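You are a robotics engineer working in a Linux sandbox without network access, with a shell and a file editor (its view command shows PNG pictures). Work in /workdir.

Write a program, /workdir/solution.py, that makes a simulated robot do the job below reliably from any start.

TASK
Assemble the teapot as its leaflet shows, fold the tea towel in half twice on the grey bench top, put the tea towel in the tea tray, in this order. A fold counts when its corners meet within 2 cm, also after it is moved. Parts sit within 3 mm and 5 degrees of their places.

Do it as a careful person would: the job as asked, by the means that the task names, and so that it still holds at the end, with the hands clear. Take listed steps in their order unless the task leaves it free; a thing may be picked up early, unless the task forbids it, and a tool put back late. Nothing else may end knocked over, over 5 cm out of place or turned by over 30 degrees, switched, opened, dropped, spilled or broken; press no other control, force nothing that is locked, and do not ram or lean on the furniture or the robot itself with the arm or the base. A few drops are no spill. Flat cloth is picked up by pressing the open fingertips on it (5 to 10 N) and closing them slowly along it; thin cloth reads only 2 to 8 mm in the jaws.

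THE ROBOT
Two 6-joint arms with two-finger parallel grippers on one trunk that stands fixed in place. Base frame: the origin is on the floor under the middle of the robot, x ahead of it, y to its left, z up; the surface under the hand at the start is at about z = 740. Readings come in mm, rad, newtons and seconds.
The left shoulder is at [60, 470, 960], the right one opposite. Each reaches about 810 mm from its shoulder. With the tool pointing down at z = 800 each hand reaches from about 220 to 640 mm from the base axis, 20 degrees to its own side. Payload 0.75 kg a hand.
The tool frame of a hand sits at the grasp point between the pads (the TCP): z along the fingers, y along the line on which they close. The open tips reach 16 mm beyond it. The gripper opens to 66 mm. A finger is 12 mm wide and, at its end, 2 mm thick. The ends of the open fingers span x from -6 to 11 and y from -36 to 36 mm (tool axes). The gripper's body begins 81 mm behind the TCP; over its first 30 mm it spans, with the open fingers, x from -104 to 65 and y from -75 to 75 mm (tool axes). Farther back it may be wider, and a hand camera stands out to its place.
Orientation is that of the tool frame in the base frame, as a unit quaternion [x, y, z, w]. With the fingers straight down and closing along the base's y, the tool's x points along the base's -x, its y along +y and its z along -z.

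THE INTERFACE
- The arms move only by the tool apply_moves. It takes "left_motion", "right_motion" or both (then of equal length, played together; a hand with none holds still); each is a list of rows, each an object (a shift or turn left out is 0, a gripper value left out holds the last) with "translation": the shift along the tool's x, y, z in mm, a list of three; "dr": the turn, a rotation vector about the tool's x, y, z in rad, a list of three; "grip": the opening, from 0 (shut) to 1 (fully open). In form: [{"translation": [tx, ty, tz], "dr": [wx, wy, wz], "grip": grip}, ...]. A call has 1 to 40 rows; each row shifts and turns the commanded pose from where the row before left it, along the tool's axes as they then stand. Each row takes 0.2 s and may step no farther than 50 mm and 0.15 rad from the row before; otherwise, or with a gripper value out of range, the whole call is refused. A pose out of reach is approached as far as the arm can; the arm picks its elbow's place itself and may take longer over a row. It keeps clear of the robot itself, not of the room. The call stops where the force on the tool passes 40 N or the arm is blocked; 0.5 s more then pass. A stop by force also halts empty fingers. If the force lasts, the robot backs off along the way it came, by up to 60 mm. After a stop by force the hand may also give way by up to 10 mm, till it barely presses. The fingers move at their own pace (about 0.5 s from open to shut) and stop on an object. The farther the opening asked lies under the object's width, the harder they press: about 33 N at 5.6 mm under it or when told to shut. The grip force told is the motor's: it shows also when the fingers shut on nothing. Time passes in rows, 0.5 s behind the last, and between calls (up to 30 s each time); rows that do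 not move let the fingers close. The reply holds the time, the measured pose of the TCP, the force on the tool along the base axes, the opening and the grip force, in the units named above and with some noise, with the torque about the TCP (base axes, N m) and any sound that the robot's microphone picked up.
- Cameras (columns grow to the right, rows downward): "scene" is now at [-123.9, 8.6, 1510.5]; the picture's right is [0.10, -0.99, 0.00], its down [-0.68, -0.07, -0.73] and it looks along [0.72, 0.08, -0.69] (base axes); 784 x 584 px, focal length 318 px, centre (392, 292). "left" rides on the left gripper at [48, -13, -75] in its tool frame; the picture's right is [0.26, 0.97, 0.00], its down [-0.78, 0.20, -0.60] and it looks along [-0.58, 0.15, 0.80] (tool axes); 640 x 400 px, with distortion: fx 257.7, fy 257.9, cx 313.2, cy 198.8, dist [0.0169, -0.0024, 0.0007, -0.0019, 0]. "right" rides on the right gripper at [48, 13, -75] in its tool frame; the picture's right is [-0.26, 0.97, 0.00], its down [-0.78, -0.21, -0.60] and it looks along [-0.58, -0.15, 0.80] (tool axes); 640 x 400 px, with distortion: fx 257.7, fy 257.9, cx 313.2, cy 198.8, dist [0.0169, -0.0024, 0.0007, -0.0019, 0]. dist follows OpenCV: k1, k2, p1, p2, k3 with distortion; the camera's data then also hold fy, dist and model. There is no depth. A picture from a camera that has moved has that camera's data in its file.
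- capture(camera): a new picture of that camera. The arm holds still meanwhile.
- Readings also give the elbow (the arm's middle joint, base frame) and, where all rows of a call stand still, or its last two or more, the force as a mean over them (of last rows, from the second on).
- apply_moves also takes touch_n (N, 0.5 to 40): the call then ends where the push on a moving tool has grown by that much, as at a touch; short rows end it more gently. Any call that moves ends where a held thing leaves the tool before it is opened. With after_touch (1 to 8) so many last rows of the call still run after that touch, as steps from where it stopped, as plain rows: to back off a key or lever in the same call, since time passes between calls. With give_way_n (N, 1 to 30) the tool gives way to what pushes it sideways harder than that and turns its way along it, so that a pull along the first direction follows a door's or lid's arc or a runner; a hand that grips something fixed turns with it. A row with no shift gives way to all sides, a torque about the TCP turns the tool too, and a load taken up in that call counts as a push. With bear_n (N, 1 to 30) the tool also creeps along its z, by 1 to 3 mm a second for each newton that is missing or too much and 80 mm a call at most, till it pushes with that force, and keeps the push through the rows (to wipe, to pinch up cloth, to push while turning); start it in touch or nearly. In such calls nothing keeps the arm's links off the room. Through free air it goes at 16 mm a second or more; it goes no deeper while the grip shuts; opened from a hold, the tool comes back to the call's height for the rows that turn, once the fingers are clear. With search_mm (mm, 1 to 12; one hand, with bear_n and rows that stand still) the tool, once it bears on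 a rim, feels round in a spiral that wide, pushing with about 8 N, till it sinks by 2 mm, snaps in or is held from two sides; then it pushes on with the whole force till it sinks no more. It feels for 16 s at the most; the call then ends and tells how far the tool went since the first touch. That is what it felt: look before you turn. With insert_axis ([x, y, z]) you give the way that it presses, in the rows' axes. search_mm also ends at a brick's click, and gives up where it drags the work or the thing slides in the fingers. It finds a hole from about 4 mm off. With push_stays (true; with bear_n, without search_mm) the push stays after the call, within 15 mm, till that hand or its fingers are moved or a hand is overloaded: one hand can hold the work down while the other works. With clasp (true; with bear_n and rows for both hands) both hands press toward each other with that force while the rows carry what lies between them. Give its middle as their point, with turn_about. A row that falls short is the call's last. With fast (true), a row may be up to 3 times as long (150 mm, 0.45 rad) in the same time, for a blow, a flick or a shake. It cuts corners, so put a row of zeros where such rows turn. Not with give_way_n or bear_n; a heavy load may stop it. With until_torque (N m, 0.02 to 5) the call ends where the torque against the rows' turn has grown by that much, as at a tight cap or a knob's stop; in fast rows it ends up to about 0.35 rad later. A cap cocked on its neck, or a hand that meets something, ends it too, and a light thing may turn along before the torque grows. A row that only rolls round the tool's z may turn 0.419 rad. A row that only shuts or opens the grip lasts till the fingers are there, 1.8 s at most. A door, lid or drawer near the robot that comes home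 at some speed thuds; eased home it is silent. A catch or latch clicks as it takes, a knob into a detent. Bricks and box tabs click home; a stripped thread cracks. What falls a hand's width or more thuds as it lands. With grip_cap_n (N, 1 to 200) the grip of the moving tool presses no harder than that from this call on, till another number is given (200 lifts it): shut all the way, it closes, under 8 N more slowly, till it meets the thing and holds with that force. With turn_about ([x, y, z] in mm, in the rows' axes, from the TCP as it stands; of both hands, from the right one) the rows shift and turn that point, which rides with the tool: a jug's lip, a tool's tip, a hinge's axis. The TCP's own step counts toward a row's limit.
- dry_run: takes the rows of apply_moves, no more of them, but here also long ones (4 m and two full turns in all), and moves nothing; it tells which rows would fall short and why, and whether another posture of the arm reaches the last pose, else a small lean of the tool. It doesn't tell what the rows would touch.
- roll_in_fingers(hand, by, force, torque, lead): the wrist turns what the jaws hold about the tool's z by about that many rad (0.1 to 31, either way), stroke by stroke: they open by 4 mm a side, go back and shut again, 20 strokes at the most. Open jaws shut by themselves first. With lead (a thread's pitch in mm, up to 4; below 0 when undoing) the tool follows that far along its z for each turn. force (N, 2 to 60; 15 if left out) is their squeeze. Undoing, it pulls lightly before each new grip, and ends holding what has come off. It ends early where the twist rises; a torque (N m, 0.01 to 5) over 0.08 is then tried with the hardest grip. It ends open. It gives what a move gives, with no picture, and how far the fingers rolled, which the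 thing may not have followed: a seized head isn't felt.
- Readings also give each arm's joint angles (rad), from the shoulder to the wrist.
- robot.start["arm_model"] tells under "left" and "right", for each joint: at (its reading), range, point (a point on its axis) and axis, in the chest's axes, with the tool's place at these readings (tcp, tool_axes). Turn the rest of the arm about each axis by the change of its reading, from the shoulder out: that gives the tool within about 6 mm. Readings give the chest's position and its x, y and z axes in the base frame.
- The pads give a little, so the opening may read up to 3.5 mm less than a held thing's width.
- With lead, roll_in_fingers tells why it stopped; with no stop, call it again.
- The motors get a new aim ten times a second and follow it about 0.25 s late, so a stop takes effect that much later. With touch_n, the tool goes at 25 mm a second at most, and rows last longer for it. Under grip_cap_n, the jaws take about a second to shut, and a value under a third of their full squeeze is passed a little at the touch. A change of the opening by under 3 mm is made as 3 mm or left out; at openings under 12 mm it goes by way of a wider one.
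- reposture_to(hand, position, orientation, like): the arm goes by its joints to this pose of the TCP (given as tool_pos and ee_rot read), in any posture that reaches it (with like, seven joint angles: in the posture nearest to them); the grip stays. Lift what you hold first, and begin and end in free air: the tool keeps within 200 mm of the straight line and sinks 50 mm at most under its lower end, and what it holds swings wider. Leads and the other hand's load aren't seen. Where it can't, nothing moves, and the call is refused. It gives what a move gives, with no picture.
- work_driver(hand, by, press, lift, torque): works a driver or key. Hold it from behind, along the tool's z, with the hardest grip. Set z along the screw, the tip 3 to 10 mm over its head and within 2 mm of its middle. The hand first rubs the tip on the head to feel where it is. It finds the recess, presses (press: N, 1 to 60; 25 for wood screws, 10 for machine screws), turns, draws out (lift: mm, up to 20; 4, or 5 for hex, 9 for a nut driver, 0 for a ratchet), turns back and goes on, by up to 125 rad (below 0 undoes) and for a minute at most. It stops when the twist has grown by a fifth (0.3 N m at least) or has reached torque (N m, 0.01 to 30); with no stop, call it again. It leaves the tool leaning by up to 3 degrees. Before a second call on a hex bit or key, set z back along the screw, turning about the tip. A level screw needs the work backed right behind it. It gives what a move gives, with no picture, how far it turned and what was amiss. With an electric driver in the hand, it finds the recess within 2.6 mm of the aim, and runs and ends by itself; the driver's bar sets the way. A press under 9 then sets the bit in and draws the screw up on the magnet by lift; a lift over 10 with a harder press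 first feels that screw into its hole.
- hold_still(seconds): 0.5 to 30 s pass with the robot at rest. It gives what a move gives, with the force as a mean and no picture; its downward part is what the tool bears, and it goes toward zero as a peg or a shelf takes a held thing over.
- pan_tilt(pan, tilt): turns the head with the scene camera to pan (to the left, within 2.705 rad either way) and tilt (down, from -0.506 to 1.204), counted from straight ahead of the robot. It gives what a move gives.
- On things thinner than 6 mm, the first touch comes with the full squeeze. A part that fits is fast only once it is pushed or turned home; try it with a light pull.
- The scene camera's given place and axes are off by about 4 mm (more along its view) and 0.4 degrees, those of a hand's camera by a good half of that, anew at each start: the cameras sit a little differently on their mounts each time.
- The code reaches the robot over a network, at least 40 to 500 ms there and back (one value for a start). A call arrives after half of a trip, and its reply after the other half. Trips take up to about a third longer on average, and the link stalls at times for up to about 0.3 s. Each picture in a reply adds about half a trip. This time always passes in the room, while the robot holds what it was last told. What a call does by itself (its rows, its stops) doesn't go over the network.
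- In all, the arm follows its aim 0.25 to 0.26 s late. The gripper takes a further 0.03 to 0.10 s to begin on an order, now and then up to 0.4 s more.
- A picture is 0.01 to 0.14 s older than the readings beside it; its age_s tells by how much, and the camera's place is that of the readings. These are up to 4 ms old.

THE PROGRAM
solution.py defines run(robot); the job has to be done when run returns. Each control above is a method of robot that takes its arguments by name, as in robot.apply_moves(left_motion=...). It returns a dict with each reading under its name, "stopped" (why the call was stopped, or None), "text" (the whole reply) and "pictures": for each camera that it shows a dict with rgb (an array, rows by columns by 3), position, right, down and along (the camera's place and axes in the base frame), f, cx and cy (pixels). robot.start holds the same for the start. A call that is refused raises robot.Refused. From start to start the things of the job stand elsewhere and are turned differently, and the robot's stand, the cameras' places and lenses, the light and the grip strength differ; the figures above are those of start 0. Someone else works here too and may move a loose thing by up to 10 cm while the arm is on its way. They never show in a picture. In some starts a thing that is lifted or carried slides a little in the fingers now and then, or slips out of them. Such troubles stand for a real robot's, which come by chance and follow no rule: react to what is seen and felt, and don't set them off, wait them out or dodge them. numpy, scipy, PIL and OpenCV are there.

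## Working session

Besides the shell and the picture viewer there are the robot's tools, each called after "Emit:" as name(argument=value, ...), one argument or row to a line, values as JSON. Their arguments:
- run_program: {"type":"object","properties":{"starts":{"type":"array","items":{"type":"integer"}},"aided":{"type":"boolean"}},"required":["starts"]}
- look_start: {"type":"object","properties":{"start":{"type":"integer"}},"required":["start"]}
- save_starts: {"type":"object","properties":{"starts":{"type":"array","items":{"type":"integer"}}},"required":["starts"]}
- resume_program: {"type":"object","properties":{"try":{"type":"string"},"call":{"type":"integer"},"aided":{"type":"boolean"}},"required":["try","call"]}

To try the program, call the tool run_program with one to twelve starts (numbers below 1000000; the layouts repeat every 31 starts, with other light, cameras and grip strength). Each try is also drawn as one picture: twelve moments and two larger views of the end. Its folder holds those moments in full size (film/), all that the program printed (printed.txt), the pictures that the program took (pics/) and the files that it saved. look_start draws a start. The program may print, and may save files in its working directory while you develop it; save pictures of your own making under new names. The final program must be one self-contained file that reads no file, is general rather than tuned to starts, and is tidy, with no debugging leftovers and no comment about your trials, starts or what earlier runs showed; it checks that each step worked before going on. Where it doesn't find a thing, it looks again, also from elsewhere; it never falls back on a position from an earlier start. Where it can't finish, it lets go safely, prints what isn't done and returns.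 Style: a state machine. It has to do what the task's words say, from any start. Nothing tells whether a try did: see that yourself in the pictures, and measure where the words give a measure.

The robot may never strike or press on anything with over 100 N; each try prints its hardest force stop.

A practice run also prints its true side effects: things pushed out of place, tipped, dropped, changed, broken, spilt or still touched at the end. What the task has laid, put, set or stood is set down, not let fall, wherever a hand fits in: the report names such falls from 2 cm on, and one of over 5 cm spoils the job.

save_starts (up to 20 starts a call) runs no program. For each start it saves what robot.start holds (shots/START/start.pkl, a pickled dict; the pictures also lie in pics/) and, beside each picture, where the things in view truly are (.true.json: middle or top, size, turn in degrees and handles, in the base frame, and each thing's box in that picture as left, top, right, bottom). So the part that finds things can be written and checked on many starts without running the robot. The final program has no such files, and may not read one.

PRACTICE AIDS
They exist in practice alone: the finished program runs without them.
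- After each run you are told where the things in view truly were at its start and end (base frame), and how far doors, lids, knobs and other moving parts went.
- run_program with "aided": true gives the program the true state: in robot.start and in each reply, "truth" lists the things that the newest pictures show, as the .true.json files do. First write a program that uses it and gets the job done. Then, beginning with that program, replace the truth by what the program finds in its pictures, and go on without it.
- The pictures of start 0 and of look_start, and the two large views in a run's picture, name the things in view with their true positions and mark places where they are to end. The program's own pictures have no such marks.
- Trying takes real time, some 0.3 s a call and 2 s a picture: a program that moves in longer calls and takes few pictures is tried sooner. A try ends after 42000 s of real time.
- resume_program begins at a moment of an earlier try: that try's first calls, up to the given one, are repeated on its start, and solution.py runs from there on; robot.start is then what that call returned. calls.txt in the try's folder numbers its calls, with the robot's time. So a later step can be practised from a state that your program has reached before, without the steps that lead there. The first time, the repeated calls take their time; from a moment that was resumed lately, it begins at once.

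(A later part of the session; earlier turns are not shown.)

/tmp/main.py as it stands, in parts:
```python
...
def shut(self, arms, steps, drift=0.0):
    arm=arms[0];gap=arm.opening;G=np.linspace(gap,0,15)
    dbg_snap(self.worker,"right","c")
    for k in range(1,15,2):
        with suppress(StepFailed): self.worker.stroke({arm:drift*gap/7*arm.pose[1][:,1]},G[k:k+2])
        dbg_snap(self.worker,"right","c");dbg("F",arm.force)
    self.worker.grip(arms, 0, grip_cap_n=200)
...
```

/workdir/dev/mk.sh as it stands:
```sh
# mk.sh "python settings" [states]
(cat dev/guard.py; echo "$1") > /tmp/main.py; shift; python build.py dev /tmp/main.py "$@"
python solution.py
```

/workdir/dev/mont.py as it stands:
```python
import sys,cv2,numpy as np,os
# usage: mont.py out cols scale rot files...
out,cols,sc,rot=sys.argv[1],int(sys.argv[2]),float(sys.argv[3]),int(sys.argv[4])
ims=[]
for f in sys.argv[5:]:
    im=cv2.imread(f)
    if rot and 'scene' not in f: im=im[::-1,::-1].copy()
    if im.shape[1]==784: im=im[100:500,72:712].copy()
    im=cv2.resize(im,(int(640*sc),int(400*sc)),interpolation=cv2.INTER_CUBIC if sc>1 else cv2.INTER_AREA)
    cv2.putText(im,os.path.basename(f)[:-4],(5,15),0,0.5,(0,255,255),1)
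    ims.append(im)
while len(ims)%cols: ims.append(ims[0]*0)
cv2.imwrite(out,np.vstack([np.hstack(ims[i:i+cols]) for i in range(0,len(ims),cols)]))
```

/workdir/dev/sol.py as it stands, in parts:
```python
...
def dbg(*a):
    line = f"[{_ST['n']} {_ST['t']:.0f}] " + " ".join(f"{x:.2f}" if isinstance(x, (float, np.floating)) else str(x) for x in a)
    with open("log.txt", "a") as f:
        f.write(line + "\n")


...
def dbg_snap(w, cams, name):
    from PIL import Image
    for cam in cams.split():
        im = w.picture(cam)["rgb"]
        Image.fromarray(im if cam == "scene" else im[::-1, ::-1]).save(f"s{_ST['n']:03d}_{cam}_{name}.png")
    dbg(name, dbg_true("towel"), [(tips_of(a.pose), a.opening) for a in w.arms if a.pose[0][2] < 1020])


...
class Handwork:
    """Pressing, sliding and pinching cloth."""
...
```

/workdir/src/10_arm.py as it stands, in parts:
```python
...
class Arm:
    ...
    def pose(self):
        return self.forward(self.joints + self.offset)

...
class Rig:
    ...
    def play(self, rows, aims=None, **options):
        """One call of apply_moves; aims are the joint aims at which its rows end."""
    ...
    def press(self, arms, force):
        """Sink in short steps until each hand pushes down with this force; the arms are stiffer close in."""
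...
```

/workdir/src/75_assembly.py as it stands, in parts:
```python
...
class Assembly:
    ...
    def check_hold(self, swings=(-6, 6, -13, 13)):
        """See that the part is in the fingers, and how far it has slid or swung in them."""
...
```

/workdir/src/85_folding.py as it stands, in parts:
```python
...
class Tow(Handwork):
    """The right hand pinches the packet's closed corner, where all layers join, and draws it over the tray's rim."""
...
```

```bash
cd /workdir && cat dev/guard.py && cat dev/tw.py && cat dev/tw3.py && ls runs/068_start233 runs/071* && tail -30 runs/071*/printed.txt
```

```text
_follow=Rig.follow
def follow(self,paths,*a,**k):
    L,R=self.arms;n=len(next(iter(paths.values())));P={x:paths.get(x,[x.pose]*n) for x in self.arms}
    if len(self.bench.feet)==7 and self.bench.feet[LID][2]>800:
        g=[min(room(L,l,L.opening,hand_points(r,R.opening)),room(R,r,R.opening,hand_points(l,L.opening))) for l,r in zip(P[L],P[R]) if length(l[0]-r[0])<330]
        ob=self.bench.obstacles();o=min(room(x,p,x.opening,ob) for x in paths for p in paths[x])
        bad=[(x.side,i,x.inverse(p)/DEG) for x in paths for i,p in enumerate(paths[x]) if not x.reaches(p)]
        if g and min(g)<15 or o<10 or bad: dbg('   close',min(g+[99]),'obst',o,bad[-1:])
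    r=_follow(self,paths,*a,**k)
    e={x.side:x.pose[0]-p[-1][0] for x,p in paths.items() if length(x.pose[0]-p[-1][0])>7 and p[-1][0][2]<1040}
    if e and not r: dbg('   off',e)
    return r
Rig.follow=follow
import sys,re,glob,numpy as np
# towel gaps by stage, in the frame of the packet (along, across) relative to corner 1
for d in sys.argv[1:]:
    L=open(d+'/log.txt').read().split('\n');out=[];ang=None
    for l in L:
        m=re.search(r'fold place \S+ \[.*?\] \[.*?\] (\S+)',l)
        if m: ang=np.radians(float(m[1]))
        m=re.match(r'\[(\d+) \d+\] (\w+) .*?TRUE (\[\[.*?\]\]) top (\S+)',l)
        if m:
            c=np.array(eval(m[3]),float);D=np.linalg.norm(c[:,None]-c,axis=2)
            if D.max()<70:
                s=f'{m[2]}:{D.max():.0f}'
                if m[2] in('down','free'):
                    R=np.array([[np.cos(ang),-np.sin(ang)],[np.sin(ang),np.cos(ang)]]);s+=str(((c[[0,2,3],:2]-c[1,:2])@R).round().astype(int).tolist()).replace(' ','')
                out.append(s)
            elif D[0,1]<60 and m[2] in('see','scooped','top'): out.append(f'{m[2]}:{D[0,1]:.0f}/{D[2,3]:.0f}')
        if ' home ' in l and ang is not None: h=[round(float(x)) for x in re.findall(r'\((\S+?)\)',l)];out.append(str(h) if max(h)>10 else '')
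        if 'FAILED' in l and ang is not None: out.append('FAIL')
    print(d[5:],*out)
import sys,re,glob,numpy as np
# tow: corners relative to the bottom one, in the packet's frame (along, across), frame from the diagonal
DI=np.arctan2(136,-196)
for d in sys.argv[1:]:
    L=open(d+'/log.txt').read().split('\n');on=False;out=[];last=None;ang=None
    for l in L:
        if 'STATE put_in_tray' in l: on=True;pre=last
        m=re.match(r'\[(\d+) \d+\] (see|pinched|lifted|towing|over|towed|loose) .*?TRUE (\[\[.*?\]\]) top (\S+)',l)
        if m:
            c=np.array(eval(m[3]),float);last=c
            if on and np.linalg.norm(c[:,None]-c,axis=2).max()<70:
                t=[np.array(eval(x)) for x in re.findall(r'array\((\[.*?\])\)',l)]
                if t: v=t[-1]-c.mean(0);ang=np.arctan2(v[1],v[0])-DI
                if ang is None: continue
                R=np.array([[np.cos(ang),-np.sin(ang)],[np.sin(ang),np.cos(ang)]])
                f=lambda c:(c[:,:2]-c[1,:2])@R
                if not out: base=f(pre);out.append('pre'+str(base[[0,3,2]].round().astype(int).tolist()).replace(' ','')+' w%s'%re.findall(r'\), (\S+?)\)\]',l)[-1])
                out.append(m[2][:6]+str((f(c)-base)[[0,3,2]].round().astype(int).tolist()).replace(' ','')+('%.0f'%np.degrees(ang%(2*np.pi)) if t else ' =%.0f'%np.linalg.norm(c[:,None]-c,axis=2).max()))
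                if m[2]=='see': on=False
    if out: print(d[5:],*out)
runs/068_start233:
calls.txt
film
film.png
log.txt
pics
printed.txt
s350_scene_see.png
s367_left_pinched.png
s368_right_pinched.png
s372_left_hanging.png
s373_right_hanging.png
s376_left_laid.png
s377_right_laid.png
s383_scene_see.png
s398_scene_see.png
s415_right_tent.png
s418_right_under.png
s422_left_scooped.png
s423_right_scooped.png
s425_scene_top.png
s426_left_top.png
s427_right_top.png
s429_right_near.png
s432_left_down.png
s433_right_down.png
s436_left_low.png
s437_right_low.png
s440_right_open.png
s442_right_free.png
s447_scene_see.png
s462_scene_see.png
s474_right_pinched.png
s476_right_lifted.png
s478_scene_towing.png
s479_right_towing.png
s481_right_towed.png
s484_right_loose.png
s488_scene_see.png
s498_scene_see.png
solution.py
state105.pkl
state129.pkl
state158.pkl
state183.pkl
state211.pkl
state234.pkl
state237.pkl
state240.pkl
state263.pkl
state292.pkl
state313.pkl
state346.pkl
state350.pkl
state379.pkl
state383.pkl
state394.pkl
state398.pkl
state423.pkl
state443.pkl
state447.pkl
state458.pkl
state462.pkl
state484.pkl
state488.pkl
state494.pkl
state498.pkl
views.pkl

runs/071_start233:
calls.txt
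film
film.png
log.txt
pics
printed.txt
s011_right_c.png
s013_right_c.png
s015_right_c.png
s017_right_c.png
s019_right_c.png
s021_right_c.png
s023_right_c.png
s025_right_c.png
s027_right_pinched.png
s029_right_lifted.png
s031_scene_towing.png
s032_right_towing.png
s034_right_towed.png
s037_right_loose.png
solution.py
state0.pkl
views.pkl
```

```bash
cd /workdir && cat runs/071_start233/log.txt | cut -c1-330; tail -12 solution.py | cut -c1-200; python dev/tw3.py runs/068*
```

```text
[0 876] STATE put_in_tray
[4 882] corner -1 1 0.90 [ 284.4 -197.8  741. ] moved [-5.  -0.5] 0.00 true-seen []
[10 892] pressed [(array([-0.4,  1. ,  0.1]), array([-0.5, -1.7,  8.7]))]
[11 892] c TRUE [[396, 15, 743], [394, 9, 741], [401, 6, 746], [401, 9, 744]] top 760.0 sides [203 133 194 139] open 0.28 d01 7 d23 4 d03 8 d12 9 d02 11 d13 8 {} [(array([ 293.3, -180.1,  742.1]), 47.7)]
[13 893] c TRUE [[395, 13, 743], [393, 7, 741], [396, 2, 746], [398, 7, 744]] top 760.0 sides [204 137 190 140] open 0.27 d01 7 d23 6 d03 7 d12 8 d02 11 d13 6 {} [(array([ 292.4, -182.4,  741.6]), 42.0)]
[13 893] F [-3.5 -6.3 12. ]
[15 896] c TRUE [[395, 11, 743], [393, 4, 741], [396, 0, 746], [398, 5, 744]] top 760.0 sides [205 137 186 137] open 0.27 d01 8 d23 6 d03 7 d12 7 d02 11 d13 6 {} [(array([ 294.8, -178.5,  741.2]), 34.9)]
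[15 896] F [-2.3 -3.1 10.2]
[17 897] c TRUE [[395, 11, 743], [393, 4, 741], [396, 0, 746], [398, 5, 744]] top 759.0 sides [205 137 180 135] open 0.26 d01 8 d23 6 d03 7 d12 7 d02 11 d13 6 {} [(array([ 296.4, -175.5,  741.4]), 27.3)]
[17 897] F [-1.8 -3.4  6.6]
[19 899] c TRUE [[395, 10, 743], [393, 4, 741], [396, -1, 746], [398, 4, 744]] top 759.0 sides [204 137 178 131] open 0.26 d01 7 d23 6 d03 7 d12 8 d02 11 d13 6 {} [(array([ 297.6, -172.7,  741.9]), 19.5)]
[19 899] F [-2.1 -3.   6.5]
[21 900] c TRUE [[394, 11, 743], [393, 5, 741], [396, -2, 746], [397, 5, 744]] top 763.0 sides [202 137 160 141] open 0.26 d01 6 d23 7 d03 7 d12 9 d02 13 d13 5 {} [(array([ 299.5, -168.8,  742.1]), 13.2)]
[21 900] F [-3.1 -4.3  8.9]
[23 902] c TRUE [[396, 12, 743], [394, 6, 741], [397, -1, 746], [399, 6, 744]] top 765.0 sides [199 137 190 103] open 0.26 d01 7 d23 8 d03 7 d12 9 d02 13 d13 6 {} [(array([ 301.5, -165.4,  742.3]), 7.1)]
[23 902] F [-2.6 -3.2  9.7]
[25 904] c TRUE [[396, 13, 743], [394, 6, 741], [397, -1, 746], [399, 7, 744]] top 767.0 sides [197 137 188 104] open 0.25 d01 8 d23 8 d03 7 d12 9 d02 14 d13 6 {} [(array([ 302.4, -162.4,  742.4]), 4.4)]
[25 904] F [-2.9 -4.1  9.6]
[27 905] pinched TRUE [[396, 13, 743], [394, 6, 741], [397, -1, 746], [399, 7, 744]] top 767.0 sides [197 137 188 104] open 0.25 d01 8 d23 8 d03 7 d12 9 d02 14 d13 6 {} [(array([ 302.4, -162.4,  742.4]), 4.4)]
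[29 907] lifted TRUE [[396, 12, 743], [395, 6, 741], [397, -2, 746], [399, 6, 744]] top 796.0 sides [199 137 151 141] open 0.25 d01 6 d23 8 d03 7 d12 10 d02 14 d13 5 {} [(array([ 303.1, -160.9,  775.5]), 3.4)]
[32 914] towing TRUE [[337, -197, 741], [338, -203, 741], [342, -211, 751], [340, -204, 744]] top 798.0 sides [198 138 154 138] open 0.25 d01 6 d23 10 d03 8 d12 13 d02 18 d13 4 {} [(array([ 316. , -393.5,  777.8]), 3.4)]
[34 919] towed TRUE [[268, -257, 749], [274, -258, 747], [280, -265, 752], [273, -259, 750]] top 774.0 sides [197 140 161 138] open 0.26 d01 6 d23 9 d03 5 d12 10 d02 15 d13 3 {} [(array([ 396.1, -422.7,  754.1]), 3.4)]
[37 924] loose TRUE [[266, -257, 749], [272, -258, 747], [278, -264, 752], [272, -258, 750]] top 763.0 sides [204 140 192 136] open 0.27 d01 6 d23 9 d03 6 d12 10 d02 14 d13 3 {} [(array([ 400. , -427.7,  811.6]), 24.4)]
def shut(self, arms, steps, drift=0.0):
    arm=arms[0];gap=arm.opening;G=np.linspace(gap,0,15)
    dbg_snap(self.worker,"right","c")
    for k in range(1,15,2):
        with suppress(StepFailed): self.worker.stroke({arm:drift*gap/7*arm.pose[1][:,1]},G[k:k+2])
        dbg_snap(self.worker,"right","c");dbg("F",arm.force)
    self.worker.grip(arms, 0, grip_cap_n=200)
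Handwork.shut=shut
_run=Tow.run
def run_(self,p):
    _run(self,p);raise KeyboardInterrupt
Tow.run=run_
068_start217 pre[[6,-1],[3,-4],[-1,-5]] w11.2 pinche[[0,0],[0,0],[1,1]]111 lifted[[0,0],[0,0],[0,1]]110 towing[[-1,1],[-2,2],[1,3]]113 towed[[0,2],[1,1],[4,3]]177 loose[[0,1],[1,2],[4,4]]177 see[[0,1],[1,2],[4,4]] =6
068_start218 pre[[4,-3],[-1,-4],[-4,-4]] w3.4 pinche[[-1,0],[-1,0],[-7,2]]109 lifted[[-1,1],[-1,1],[-10,4]]109 towing[[-1,4],[-3,7],[-14,9]]118 towed[[-1,4],[-3,8],[-16,12]]176 loose[[-1,4],[-2,9],[-14,11]]176 see[[-1,4],[-2,9],[-14,11]] =22
068_start219 pre[[5,1],[1,-5],[-2,-3]] w4.2 pinche[[1,0],[0,3],[1,2]]105 lifted[[0,0],[0,3],[0,2]]104 towing[[-1,2],[-4,6],[-4,4]]116 towed[[0,2],[-4,7],[-5,6]]178 loose[[0,1],[-4,7],[-3,7]]179 see[[0,1],[-4,7],[-3,7]] =11
068_start220 pre[[4,0],[6,-6],[2,-8]] w9.6 pinche[[1,0],[0,1],[1,2]]111 lifted[[1,0],[0,1],[1,3]]110 towing[[-1,1],[-4,4],[-1,6]]108 towed[[0,1],[-1,3],[1,5]]157 loose[[0,1],[-1,2],[1,5]]159 see[[0,1],[-1,2],[1,5]] =10
068_start233 pre[[6,-3],[-1,-7],[-3,-8]] w3.6 pinche[[1,1],[1,2],[-6,7]]97 lifted[[0,0],[0,2],[-7,6]]96 towing[[0,2],[-3,11],[-14,14]]115 towed[[0,4],[-2,12],[-14,18]]161 loose[[0,4],[-2,12],[-13,17]]161 see[[0,4],[-2,12],[-13,17]] =24
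068_start234 pre[[5,-2],[6,-6],[2,-5]] w10.8 pinche[[-1,0],[-1,0],[-3,1]]119 lifted[[0,0],[0,0],[-2,1]]118 towing[[-1,1],[-3,1],[-4,1]]116 towed[[0,2],[-2,2],[-2,3]]175 loose[[0,2],[-1,2],[-2,3]]176 see[[0,2],[-1,2],[-2,3]] =7
068_start235 pre[[8,0],[11,-5],[9,-3]] w12.2 pinche[[1,0],[1,3],[-3,4]]116 lifted[[0,1],[0,3],[-3,4]]116 towing[[0,1],[-9,7],[-12,8]]118 towed[[-1,2],[-11,12],[-22,14]]175 loose[[0,2],[-10,12],[-20,14]]176 see[[0,2],[-10,12],[-20,14]] =21
068_start237 pre[[5,-1],[3,-7],[2,-7]] w11.1 pinche[[1,0],[1,0],[0,1]]110 lifted[[0,0],[0,0],[0,0]]109 towing[[0,0],[-1,2],[-3,2]]121 towed[[1,1],[0,3],[-2,4]]180 loose[[1,2],[0,3],[-2,5]]181 see[[1,2],[0,3],[-2,5]] =7
```

```bash
cd /workdir && cat > dev/x6.py <<'EOF'
def pinch(self, poses, drift=0.0):
    self.press(poses)
    arm=list(poses)[0];point,axes=arm.pose
    dbg_snap(self.worker,"right","c")
    for k in range(7):
        if (arm.pose[0]-point)@axes[:,1]>1.0: break
        self.worker.play({arm:[{"translation":[0,1.5,0]},{},{}]})
        dbg("lead",(arm.pose[0]-point)@axes,arm.force)
    dbg_snap(self.worker,"right","c")
    self.shut(list(poses), int(max(arm.opening for arm in poses) / 3.2), drift)
    dbg("went",(arm.pose[0]-point)@axes,arm.force)
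    self.check_hold(poses)
Handwork.pinch=pinch
_run=Tow.run
def run_(self,p):
    _run(self,p);raise KeyboardInterrupt
Tow.run=run_
EOF
sh dev/mk.sh "$(cat dev/x6.py)" runs/068_start233/state462.pkl runs/068_start218/state466.pkl runs/068_start235/state442.pkl; cat build.py
```

```text
import sys,glob
# build.py final | dev [main file]
mode=sys.argv[1];out=[]
files=sorted(glob.glob('src/*.py'))
for f in files:
    s=open(f).read()
    if mode=='final': s=''.join(l for l in s.splitlines(True) if '#DBG' not in l)
    out.append(s.rstrip('\n')+'\n')
    if mode!='final' and f.endswith('00_head.py'): out.append(open('dev/dbg.py').read())
if len(sys.argv)>3:
    import pickle,base64
    out.append('STATES=%r\n'%base64.b64encode(pickle.dumps([pickle.load(open(f,'rb')) for f in sys.argv[3:]])))
if len(sys.argv)>2: out.append(open(sys.argv[2]).read())
open('dev/sol.py' if mode=='lib' else 'solution.py','w').write('\n\n'.join(out))
```

Emit:
resume_program(
  try="068_start233",
  call=462,
  aided=true,
)

```text
start 233: the program ran to its end; ended at 924 s after 32 calls; force stops 0; side effects: none; picture: runs/072_start233/film.png
truly, at the start (base frame, mm): teapot warmer base middle [522.0, 301.0, 746.0], turned -57.0 degrees; candle dish middle [621.0, -113.0, 746.0], turned -37.0 degrees; tealight middle [668.0, -352.0, 748.0], turned 43.0 degrees; warmer ring middle [605.0, 514.0, 762.0], turned -173.0 degrees; enamel teapot middle [309.0, 396.0, 786.0], turned -87.0 degrees; tea strainer middle [479.0, 461.0, 773.0], turned 159.0 degrees; teapot lid middle [595.0, -461.0, 756.0], turned 149.0 degrees; tea towel middle [391.0, -21.0, 741.0], its own corners [[244.0, -226.0, 741.0], [525.0, -227.0, 741.0], [531.0, 175.0, 741.0], [250.0, 176.0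, 743.0]], 100% lying open; grey bench top top [550.0, 0.0, 740.0], turned -90.0 degrees; tray top [334.0, -352.0, 746.0], turned -98.0 degrees; tea tray middle [334.0, -352.0, 749.0], turned -98.0 degrees
truly, at the end (base frame, mm): teapot warmer base middle [522.0, 301.0, 746.0], turned -57.0 degrees; warmer ring middle [522.0, 302.0, 768.0], turned 161.0 degrees; enamel teapot middle [522.0, 303.0, 831.0], turned 180.0 degrees; tea strainer middle [522.0, 303.0, 855.0], turned 140.0 degrees; teapot lid middle [522.0, 303.0, 897.0], turned -117.0 degrees; tea towel middle [348.0, -359.0, 750.0], its own corners [[273.0, -262.0, 749.0], [278.0, -264.0, 747.0], [291.0, -269.0, 752.0], [279.0, -263.0, 750.0]], 27% lying open; grey bench top top [550.0, 0.0, 740.0], turned -90.0 degrees; tray top [334.0, -352.0, 746.0], turned -98.0 degrees; tea tray middle [334.0, -352.0, 749.0], turned -98.0 degrees
```

```bash
cd /workdir && cat runs/072_start233/log.txt | cut -c1-260; python dev/mont.py /tmp/m.png 3 0.8 0 runs/072_start233/s*right*.png
```

```text
[0 876] STATE put_in_tray
[4 882] corner -1 1 0.90 [ 284.4 -197.8  741. ] moved [-5.  -0.5] 0.00 true-seen []
[10 892] pressed [(array([0.8, 0.7, 0. ]), array([-1. , -1.4,  8.9]))]
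[11 892] c TRUE [[396, 15, 743], [394, 9, 741], [402, 6, 746], [401, 9, 744]] top 762.0 sides [202 132 195 139] open 0.28 d01 7 d23 4 d03 8 d12 10 d02 11 d13 8 {} [(array([ 294.5, -180.5,  742. ]), 48.1)]
[12 893] lead [0. 0. 0.] [-1.6 -1.9 10.3]
[13 894] lead [-0.  -0.   0.1] [-2.9 -3.4  9.7]
[14 895] lead [-0.1  0.2  0.2] [-3.1 -4.7 11.6]
[15 896] lead [-0.1  0.4  0.4] [-3.8 -6.3 13.8]
[16 898] lead [-0.   0.6  0.6] [-5.4 -8.8 16. ]
[17 899] lead [-0.1  0.7  0.6] [-5.3 -8.6 14.2]
[18 900] lead [-0.2  1.   0.7] [-6.5 -9.9 16.2]
[19 900] c TRUE [[396, 15, 743], [394, 9, 741], [402, 6, 745], [401, 9, 744]] top 763.0 sides [203 132 193 139] open 0.28 d01 7 d23 3 d03 8 d12 9 d02 11 d13 8 {} [(array([ 295.1, -179.9,  741.4]), 49.1)]
[21 905] shut [5.5] TRUE [[393, 19, 743], [391, 13, 741], [398, 10, 746], [398, 13, 744]] top 767.0 sides [196 133 154 144] open 0.25 d01 7 d23 4 d03 8 d12 9 d02 11 d13 8 {}
[21 905] went [ 1.7 30.2  2. ] [-1.7 -3.9  5.6]
[22 905] pinched TRUE [[393, 19, 743], [391, 13, 741], [398, 10, 746], [398, 13, 744]] top 767.0 sides [196 133 154 144] open 0.25 d01 7 d23 4 d03 8 d12 9 d02 11 d13 8 {} [(array([ 307.9, -153.4,  742.8]), 5.5)]
[24 908] lifted TRUE [[392, 20, 743], [391, 14, 741], [398, 10, 746], [398, 15, 744]] top 801.0 sides [186 132 152 138] open 0.24 d01 6 d23 5 d03 8 d12 9 d02 12 d13 8 {} [(array([ 310.9, -148.9,  777.1]), 5.0)]
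[27 914] towing TRUE [[346, -202, 741], [347, -206, 741], [356, -219, 754], [350, -208, 745]] top 802.0 sides [180 135 151 139] open 0.24 d01 4 d23 15 d03 8 d12 20 d02 24 d13 5 {} [(array([ 314. , -391.5,  778. ]), 5.0)]
[29 919] towed TRUE [[274, -262, 749], [279, -264, 747], [292, -269, 752], [280, -264, 750]] top 779.0 sides [190 138 161 135] open 0.25 d01 6 d23 13 d03 6 d12 15 d02 20 d13 3 {} [(array([ 395.1, -428.2,  755.5]), 5.0)]
[32 924] loose TRUE [[273, -262, 749], [278, -264, 747], [291, -269, 752], [279, -263, 750]] top 771.0 sides [200 137 193 136] open 0.27 d01 6 d23 14 d03 6 d12 15 d02 20 d13 3 {} [(array([ 403.4, -431.3,  815.6]), 25.8)]
```

View /tmp/m.png

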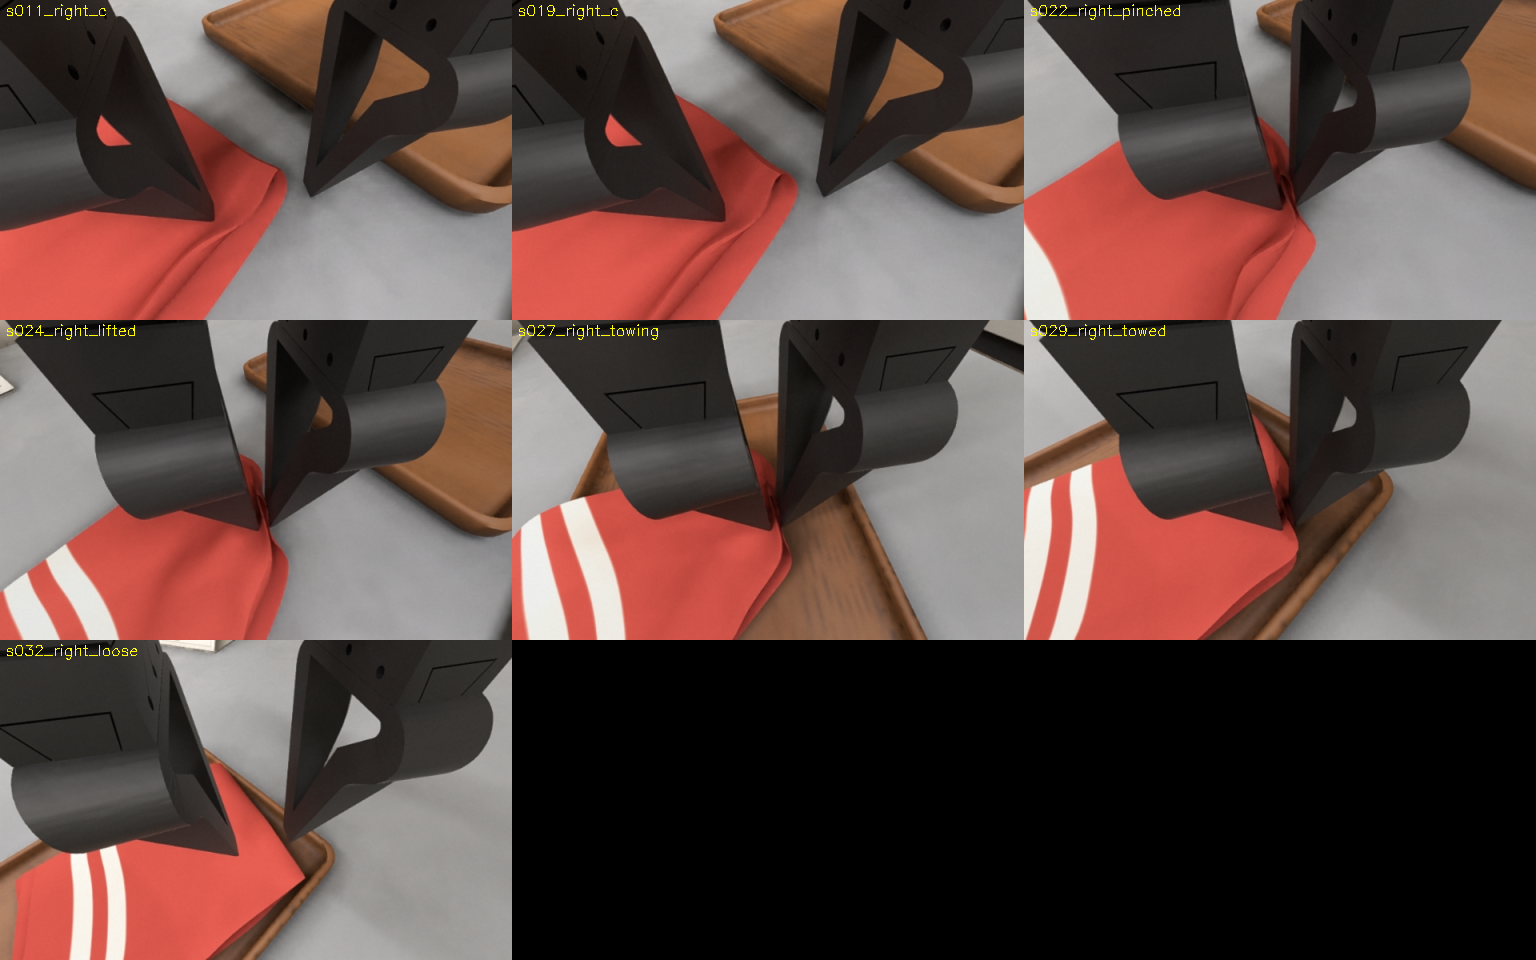

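```bash
cd /workdir && python dev/tw3.py runs/05[5-9]* runs/06[0-7]* 2>/dev/null | awk '{print $1,$2,$3,$(NF-1),$NF}'; cat src/80_cloth.py
```

```text
055_start31 pre[[5,-3],[-9,-11],[-15,-12]] w3.6 see[[-1,2],[2,9],[-7,13]] =27
055_start32 pre[[4,-5],[-2,-7],[-7,-5]] w3.8 see[[0,5],[-1,13],[-5,11]] =17
055_start33 pre[[3,-5],[-7,-13],[-12,-14]] w4.1 see[[-1,3],[-3,10],[-1,11]] =16
055_start38 pre[[7,-4],[-1,-5],[-10,0]] w4.2 see[[-2,4],[-3,12],[-7,12]] =26
055_start39 pre[[8,-2],[6,-7],[0,-6]] w3.2 see[[-1,5],[-6,19],[-15,19]] =25
055_start40 pre[[5,-4],[-3,-8],[-5,-8]] w4.3 see[[-1,3],[-1,8],[-6,11]] =16
055_start41 pre[[5,-5],[4,-3],[-64,15]] w3.4 see[[-1,6],[-2,16],[51,-2]] =21
055_start45 pre[[6,-3],[-4,-17],[-6,-15]] w3.6 see[[-1,3],[-7,10],[-9,11]] =20
056_start34 pre[[7,-4],[8,-8],[6,-7]] w3.9 see[[-3,5],[-3,11],[-8,12]] =9
057_start43 pre[[6,-4],[0,-6],[-6,-6]] w5.5 see[[-2,3],[-4,11],[-11,14]] =24
057_start47 pre[[6,-1],[4,-10],[4,-8]] w4.2 see[[0,2],[1,8],[-2,9]] =9
057_start48 pre[[7,-4],[11,-13],[9,-8]] w4.0 see[[-2,5],[-6,15],[-21,17]] =19
057_start49 pre[[5,-5],[10,-12],[-60,3]] w2.8 see[[-1,4],[-1,15],[47,-2]] =21
057_start51 pre[[6,-3],[15,-32],[13,-27]] w4.2 see[[-2,4],[-5,7],[-10,8]] =28
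057_start52 pre[[7,-5],[16,-13],[14,-12]] w3.0 see[[-3,6],[-1,10],[-9,14]] =16
057_start53 pre[[7,-6],[-2,-17],[-4,-16]] w10.1 see[[-2,3],[1,5],[2,6]] =12
057_start54 pre[[7,-3],[4,-11],[2,-9]] w5.0 see[[-3,4],[-5,15],[-9,17]] =14
057_start59 pre[[13,0],[18,-4],[11,-5]] w3.3 see[[-9,3],[-9,18],[-21,21]] =20
057_start60 pre[[8,-2],[10,-4],[8,-2]] w3.6 see[[-3,3],[-4,10],[-12,12]] =13
058_start62 pre[[5,-1],[14,-6],[13,-6]] w4.8 see[[-1,3],[-13,29],[-28,33]] =33
058_start66 pre[[9,0],[18,3],[14,4]] w3.8 see[[-2,2],[-6,12],[-12,13]] =19
058_start67 pre[[3,-3],[18,-3],[15,-2]] w8.4 see[[0,6],[-15,32],[-31,31]] =37
058_start68 pre[[6,0],[18,-2],[17,1]] w2.5 see[[-2,4],[-17,28],[-33,23]] =32
058_start69 pre[[3,-3],[16,-6],[12,-5]] w4.4 see[[-1,4],[-1,9],[-7,10]] =15
058_start73 pre[[4,-4],[13,-9],[10,-7]] w2.9 see[[-1,4],[-11,36],[-26,36]] =34
058_start74 pre[[6,-2],[19,-2],[15,0]] w2.9 see[[-2,4],[-14,41],[-25,40]] =43
058_start76 pre[[7,0],[11,-8],[0,-7]] w3.2 see[[-1,1],[-10,35],[-18,36]] =36
058_start77 pre[[8,0],[23,4],[16,10]] w5.4 see[[-3,1],[-15,48],[-33,45]] =58
058_start78 pre[[6,0],[21,0],[12,0]] w2.8 see[[-1,2],[2,6],[1,7]] =23
058_start82 pre[[6,-1],[20,1],[15,2]] w3.0 see[[-2,4],[-20,31],[-24,30]] =34
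058_start90 pre[[6,-2],[17,-8],[14,-5]] w3.1 see[[-2,2],[-3,13],[-8,12]] =15
059_start100 pre[[6,-3],[-6,-11],[-8,-11]] w4.0 see[[0,4],[1,5],[1,8]] =13
059_start101 pre[[6,0],[10,-11],[12,-7]] w4.2 =10 pinche[[0,0],[-2,7],[-7,5]]110
059_start104 pre[[6,-2],[11,-6],[9,-10]] w2.4 see[[-1,2],[-1,1],[-3,5]] =13
059_start93 pre[[5,-1],[15,-7],[12,-7]] w6.2 see[[-2,4],[0,11],[-8,14]] =16
059_start94 pre[[6,-2],[12,-11],[6,-12]] w3.0 see[[0,3],[-3,11],[-15,13]] =18
059_start95 pre[[6,0],[16,-3],[14,-2]] w2.2 see[[-1,1],[0,1],[-4,2]] =16
059_start96 pre[[7,0],[18,-3],[15,-2]] w3.1 see[[-2,2],[1,6],[-5,10]] =19
059_start97 pre[[9,0],[0,-7],[1,-6]] w4.3 see[[-1,3],[0,6],[0,7]] =14
059_start98 pre[[5,-2],[-7,-10],[0,-8]] w2.5 see[[-2,1],[19,5],[9,4]] =13
061_start106 pre[[6,-1],[5,-9],[4,-6]] w4.2 see[[-2,4],[-4,11],[-9,12]] =11
061_start107 pre[[5,-1],[3,-10],[2,-10]] w9.4 see[[0,1],[-2,2],[0,3]] =9
061_start112 pre[[7,1],[21,2],[19,1]] w5.0 see[[-1,1],[3,9],[-7,10]] =26
062_start112 pre[[6,0],[5,-6],[4,-6]] w3.1 see[[-1,2],[-1,4],[2,5]] =7
062_start117 pre[[5,-2],[6,-7],[3,-6]] w7.3 see[[0,3],[-2,12],[-13,14]] =17
062_start118 pre[[6,0],[9,-8],[8,-8]] w5.1 see[[0,2],[2,8],[-6,11]] =12
062_start119 pre[[6,-3],[6,-3],[4,-4]] w5.7 see[[0,3],[-5,16],[-10,20]] =19
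062_start120 pre[[5,0],[3,-9],[0,-9]] w3.8 see[[1,2],[1,6],[0,9]] =10
062_start121 pre[[7,0],[7,-7],[4,-8]] w3.8 see[[-2,2],[-4,6],[-5,12]] =13
062_start122 pre[[5,-1],[7,-9],[6,-9]] w3.4 see[[0,3],[2,9],[1,13]] =9
062_start123 pre[[7,0],[11,-7],[10,-5]] w3.4 see[[-1,1],[-6,11],[-15,14]] =13
062_start124 pre[[6,-2],[-1,-8],[-2,-9]] w4.3 see[[-1,3],[-2,4],[-6,7]] =14
062_start125 pre[[7,-1],[-5,-6],[-9,-6]] w3.7 see[[-1,3],[-3,6],[0,7]] =15
062_start126 pre[[6,0],[7,-7],[3,-6]] w3.8 see[[-1,3],[-6,7],[-9,9]] =12
062_start135 pre[[6,-1],[5,-3],[1,-5]] w11.5 see[[-1,2],[-2,3],[-2,6]] =6
# ---------------------------------------------------------------- seeing the towel

FLAT, STRIP, PACKET = (402.0, 282.0), (402.0, 134.0), (196.0, 136.0)


class Cloth(namedtuple("Cloth", "middle angle size ridge splay", defaults=[0.0, 0.0])):
    """The towel as a rectangle. ridge: how much of its length is rucked up; splay: how far its layers fan out.

    Seen along its angle, the first crease is its left side and the second its near end.
    """

    @property
    def along(self):
        return direction(self.angle)

    @property
    def across(self):
        return direction(self.angle + np.pi / 2)

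    def point(self, along, across, height=0.0):
        return self.middle + along * self.along + across * self.across + height * UP

    def corner(self, along, across):
        return self.point(along * self.size[0] / 2, across * self.size[1] / 2)

    def shifted(self, by):
        return self._replace(middle=self.middle + at_height(by, 0))

    def is_near(self, other, distance, angle):
        return (length(self.middle - other.middle) < distance and abs(wrap(self.angle - other.angle)) < angle
                and self.ridge < 6)

    def clearance(self, points):
        """The distance to the nearest of the points; below zero where one lies under the cloth."""
        beyond = abs((points - self.middle) @ rot_z(self.angle))[:, :2] - np.array(self.size) / 2
        return (length(np.maximum(beyond, 0)) + np.minimum(beyond.max(1), 0)).min()


def redness(view, points):
    """How much the towel's red shows at a grid of points, from -1 to 1, and 0 where they are hidden."""
    shade = view.colour_at(points) @ [0, 1, -1]
    return (np.clip(shade / 0.25 - 1, -1, 1) * view.shows(points)).astype(np.float32)


def towel_outline(view, height):
    """Points round the largest patch of the towel's colour, taken to lie at this height."""
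    grid = np.mgrid[200:900:2, -680:680:2, height:height + 0.5][..., 0].transpose(1, 2, 0)
    red = cv2.morphologyEx((redness(view, grid) > 0.2).astype(np.uint8), cv2.MORPH_OPEN, np.ones((3, 3)))
    outlines = cv2.findContours(cv2.morphologyEx(red, cv2.MORPH_CLOSE, np.ones((27, 27))), cv2.RETR_EXTERNAL,
                                cv2.CHAIN_APPROX_NONE)[0]
    if not outlines:
        raise StepFailed("the tea towel is not to be seen")
    columns, rows = max(outlines, key=cv2.contourArea)[:, 0].T
    return grid[rows, columns]


def find_towel(view, bench, angle):
    """The towel in the shape that its outline has, facing the nearer way to this angle."""
    floor = TRAY_FLOOR if inset(bench.tray, towel_outline(view, BENCH + 4).mean(0)) > 25 else BENCH
    points = towel_outline(view, floor + 4)[:, :2].astype(np.float32)
    middle, sides, turn = cv2.minAreaRect(points)
    turn = (turn + 90 * (sides[0] < sides[1])) * DEG
    filled = cv2.contourArea(points) / (np.prod(sides) + 1)
    dbg("SEE", np.array(middle), turn / DEG, np.array(sides), filled)  #DBG
    for size in (FLAT, STRIP, PACKET):
        cloth = Cloth(at_height(middle, floor + CLOTH), angle + wrap(turn - angle, np.pi), size)
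        excess = np.sort(sides)[::-1] - size
        if size == FLAT and points[:, 0].min() < SIGHT_LINE[0, 0]:
            hidden = np.clip(6 - excess[1], 0, 60)
            cloth, excess = cloth.shifted(-hidden / 2 * cloth.across), excess + [0, hidden]
        if size == STRIP:
            cloth = cloth._replace(ridge=np.clip(3 - excess[0], 0, 60))
        if filled > 0.7 and excess.min() + cloth.ridge > -25 and excess.max() < 60:
            return cloth._replace(splay=min(sides) - FLAT[1] / 2)
    raise StepFailed("the tea towel does not lie smooth")


def find_corner(view, cloth, along, across, reach=30, height=1.0, least=0.55):
    """The cloth moved so that this corner of it lies where the picture shows it."""
    deep, wide, margin = 20, 45, 12
    wedge = np.pad(np.ones((deep, wide), np.float32), (margin, 0), constant_values=-1)
    steps = np.mgrid[-reach - margin:reach + deep, -reach - margin:reach + wide].transpose(1, 2, 0) + 0.5
    inward = np.array([-along * cloth.along, -across * cloth.across])
    red = redness(view, cloth.corner(along, across) + height * UP + steps @ inward)
    _, merit, _, spot = cv2.minMaxLoc(cv2.matchTemplate(red, wedge, cv2.TM_CCORR) / wedge.size)
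    best = cloth.shifted((np.array(spot[::-1]) - reach) @ inward)
    dbg_corner(merit, best, cloth, along, across)  #DBG
    if merit < least:
        raise StepFailed("a corner of the tea towel is not where it was")
    return best
```

```bash
cd /workdir && for r in 058_start77 062_start135 068_start235; do echo == $r; awk '/^class Tow/,/return berth/' runs/$r/solution.py | grep -v dbg | tail -32 | head -22; done; python dev/mont.py /tmp/m.png 4 0.7 0 runs/068_start{217,220,234,237,235,218,219}/s*right_{pinched,lifted}.png 2>&1 | tail -1; ls runs/068_start217/s*right_pinched.png
```

```text
== 058_start77
        return first_ample(poses, lambda pose: leeway(arm, [raised(pose, 45)], self.GAP, obstacles), 20)

    def place(self):
        """Where the packet should lie beside the tray, with the closed corner pointing at it."""
        berth, footprints = self.berth, self.bench.footprints()
        packet = Cloth(at_height(berth.middle, BENCH + CLOTH), berth.angle + 80 * DEG - self.DIAGONAL, PACKET)
        places = (packet.shifted(berth.point(along, -aside) - packet.corner(-1, 1))
                  for aside in (140, 160, 190) for along in range(50, -80, -10))
        return first_ample(places, lambda place: place.clearance(footprints), 15)[1]

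    def run(self, packet):
        worker, arm, berth = self.worker, self.worker.right, self.berth
        heading = packet.angle + self.DIAGONAL
        worker.grip([arm], self.GAP, grip_cap_n=200)
        gap, above = self.holding(packet.corner(-1, 1) + 70 * UP, heading)
        if gap < 4:
            raise StepFailed("the right hand cannot take the folded tea towel")
        packet = find_corner(self.look_at(arm, above, [packet.corner(-1, 1)]), packet, -1, 1, height=8)
        spot = packet.corner(-1, 1) - self.INSIDE * direction(heading) + UP
        grasp = self.holding(spot, heading)[1]
        worker.move(arm, raised(grasp, 40), step=15)
        self.pinch({arm: grasp}, self.DRIFT)
== 062_start135
        return first_ample(poses, lambda pose: leeway(arm, [raised(pose, 45)], self.GAP, obstacles), 20)

    def place(self):
        """Where the packet should lie beside the tray, with the closed corner pointing at it."""
        berth, footprints = self.berth, self.bench.footprints()
        packet = Cloth(at_height(berth.middle, BENCH + CLOTH), berth.angle + 80 * DEG - self.DIAGONAL, PACKET)
        places = (packet.shifted(berth.point(along, -aside) - packet.corner(-1, 1))
                  for aside in (140, 160, 190) for along in range(50, -80, -10))
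        return first_ample(places, lambda place: place.clearance(footprints), 15)[1]

    def run(self, packet):
        worker, arm, berth = self.worker, self.worker.right, self.berth
        heading = packet.angle + self.DIAGONAL
        worker.grip([arm], self.GAP, grip_cap_n=200)
        gap, above = self.holding(packet.corner(-1, 1) + 70 * UP, heading)
        if gap < 4:
            raise StepFailed("the right hand cannot take the folded tea towel")
        packet = find_corner(self.look_at(arm, above, [packet.corner(-1, 1)]), packet, -1, 1, height=8)
        spot = packet.corner(-1, 1) - (self.GAP / 2 - 5) * direction(heading) + UP
        grasp = self.holding(spot, heading)[1]
        worker.move(arm, raised(grasp, 40), step=15)
        self.pinch({arm: grasp}, drift=0.5)
== 068_start235

    def place(self):
        """Where the packet should lie beside the tray, with the closed corner pointing at it."""
        berth, footprints = self.berth, self.bench.footprints()
        packet = Cloth(at_height(berth.middle, BENCH + CLOTH), berth.angle + 80 * DEG - self.DIAGONAL, PACKET)
        places = (packet.shifted(berth.point(along, -aside) - packet.corner(-1, 1))
                  for aside in (140, 160, 190) for along in range(50, -80, -10))
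        return first_ample(places, lambda place: place.clearance(footprints), 15)[1]

    def run(self, packet):
        worker, arm, berth = self.worker, self.worker.right, self.berth
        heading = packet.angle + self.DIAGONAL
        worker.grip([arm], self.GAP, grip_cap_n=200)
        gap, above = self.holding(packet.corner(-1, 1) + 70 * UP, heading)
        if gap < 4:
            raise StepFailed("the right hand cannot take the folded tea towel")
        packet = find_corner(self.look_at(arm, above, [packet.corner(-1, 1)]), packet, -1, 1, height=8)
        spot = packet.corner(-1, 1) - (self.GAP / 2 - 5) * direction(heading) + UP
        grasp = self.holding(spot, heading)[1]
        worker.move(arm, raised(grasp, 40), step=15)
        self.pinch({arm: grasp}, drift=0.5)
        worker.shift(arm, 34 * UP, step=10)
runs/068_start217/s332_right_pinched.png
runs/068_start217/s438_right_pinched.png
```

```bash
cd /workdir && grep -n "INSIDE\|DRIFT" runs/058_start77/solution.py | head; F=""; for s in 217 220 234 237 235 218 219 233; do F="$F $(ls runs/068_start$s/s*right_pinched.png | tail -1) $(ls runs/068_start$s/s*right_towing.png | tail -1)"; done; python dev/mont.py /tmp/m.png 4 0.75 0 $F
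```

```text
1892:    INSIDE, DRIFT, SLANT = 19, 0.5, -5
1893:    INSIDE, DRIFT, SLANT = ((19, 0.5, -5), (34, 0, 0), (34, 0.5, 0))[dbg_variant(3)]  #DBG
1922:        dbg("variant", self.INSIDE, self.DRIFT, self.SLANT)  #DBG
1929:        spot = packet.corner(-1, 1) - self.INSIDE * direction(heading) + UP
1932:        self.pinch({arm: grasp}, self.DRIFT)
1938:        poses = [self.holding(berth.point(*point) - (self.INSIDE - 19) / 2 * direction(berth.angle + turn * DEG), berth.angle + turn * DEG)[1] for *point, turn in way]
```

View /tmp/m.png

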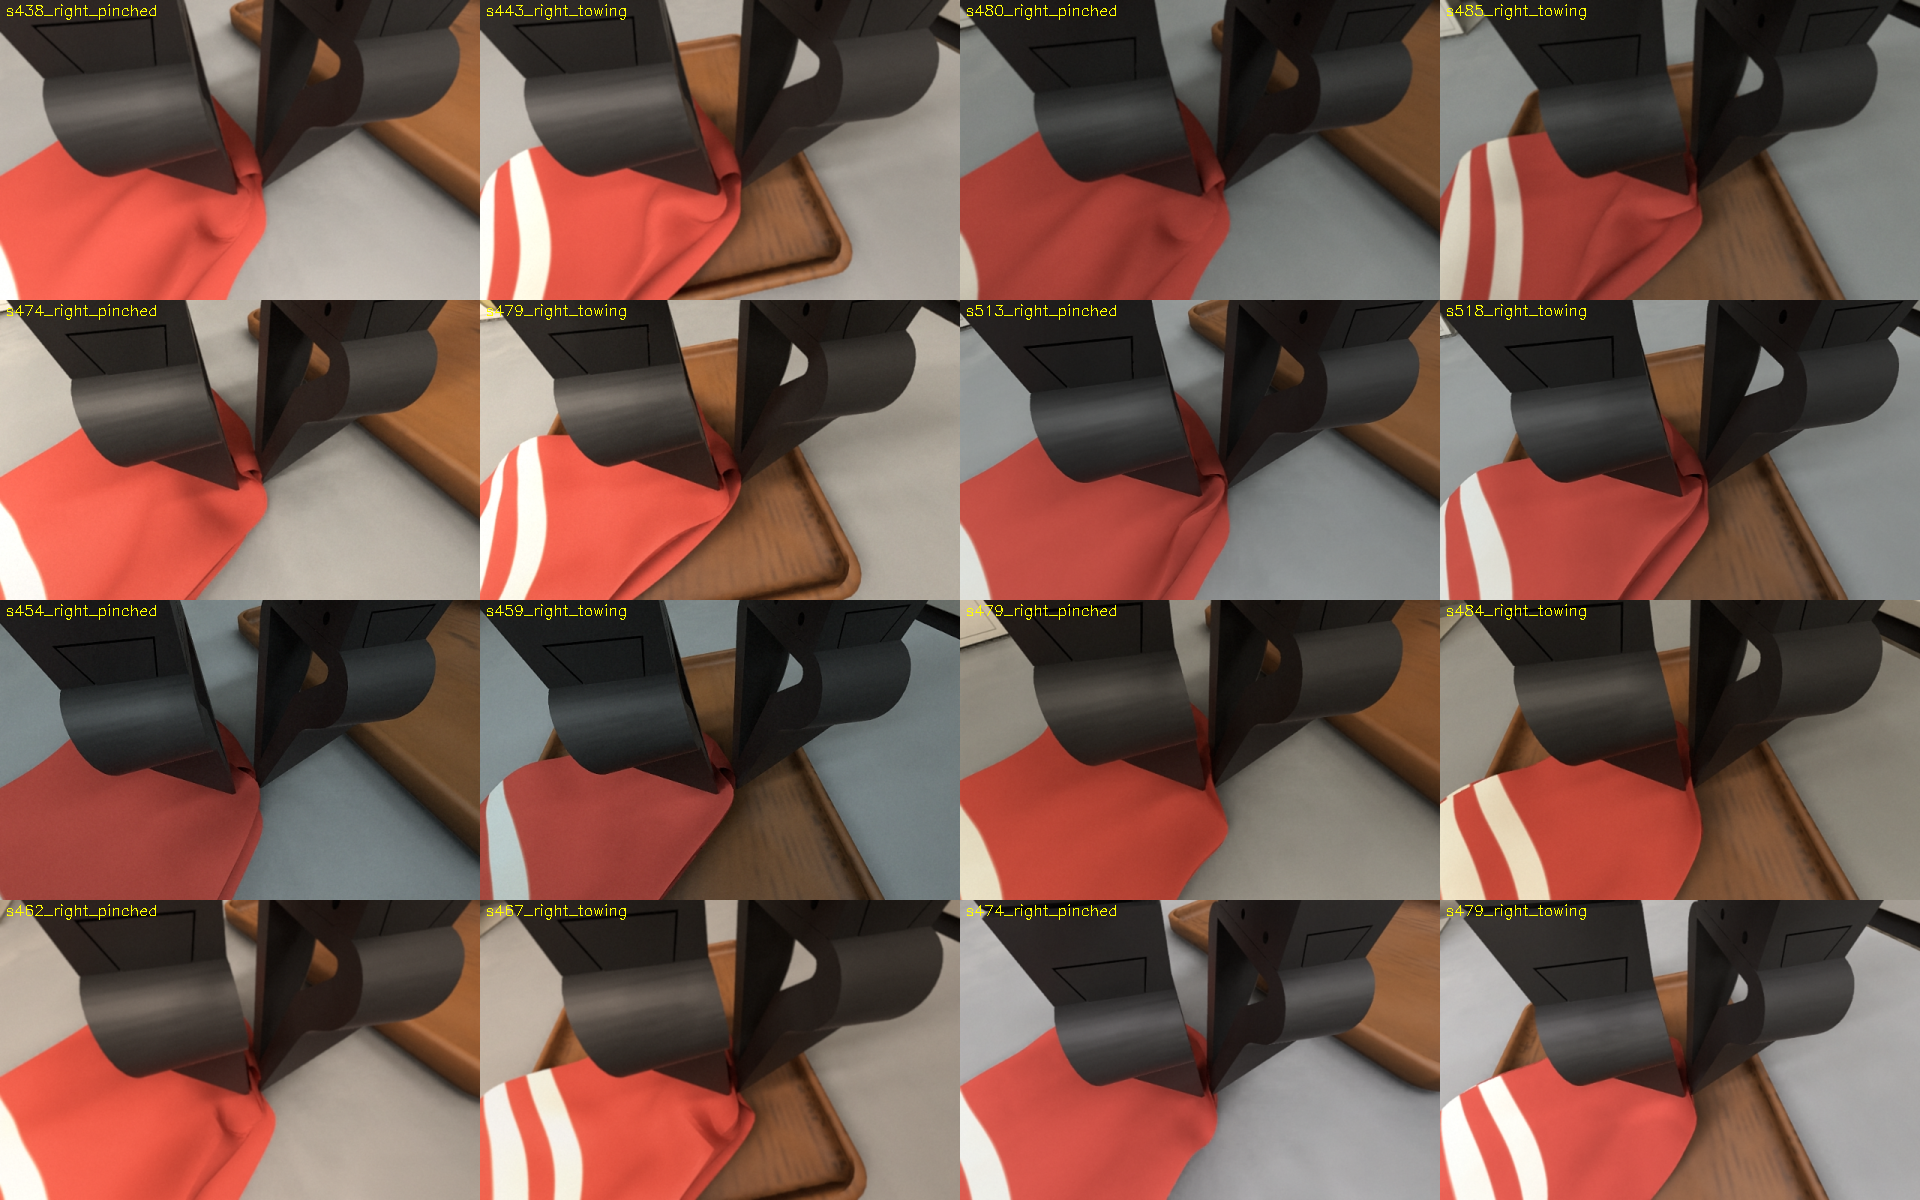

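```bash
cd /workdir && cat > dev/x7.py <<'EOF'
def pinch(self, poses, drift=0.0):
    self.press(poses)
    arm=list(poses)[0];point,axes=arm.pose
    dbg_snap(self.worker,"right","c")
    self.shut(list(poses), int(max(arm.opening for arm in poses) / 3.2), DR)
    dbg("went",(arm.pose[0]-point)@axes,arm.force)
    self.check_hold(poses)
Handwork.pinch=pinch
_run=Tow.run
def run_(self,p):
    _run(self,p);raise KeyboardInterrupt
Tow.run=run_
EOF
cat > dev/t.sh <<'EOF'
sh dev/mk.sh "$(cat dev/x7.py)
$1" runs/068_start233/state462.pkl runs/068_start218/state466.pkl runs/068_start235/state442.pkl
EOF
sh dev/t.sh "Tow.GAP=34;DR=0.6"
```

```text
(no output)
```

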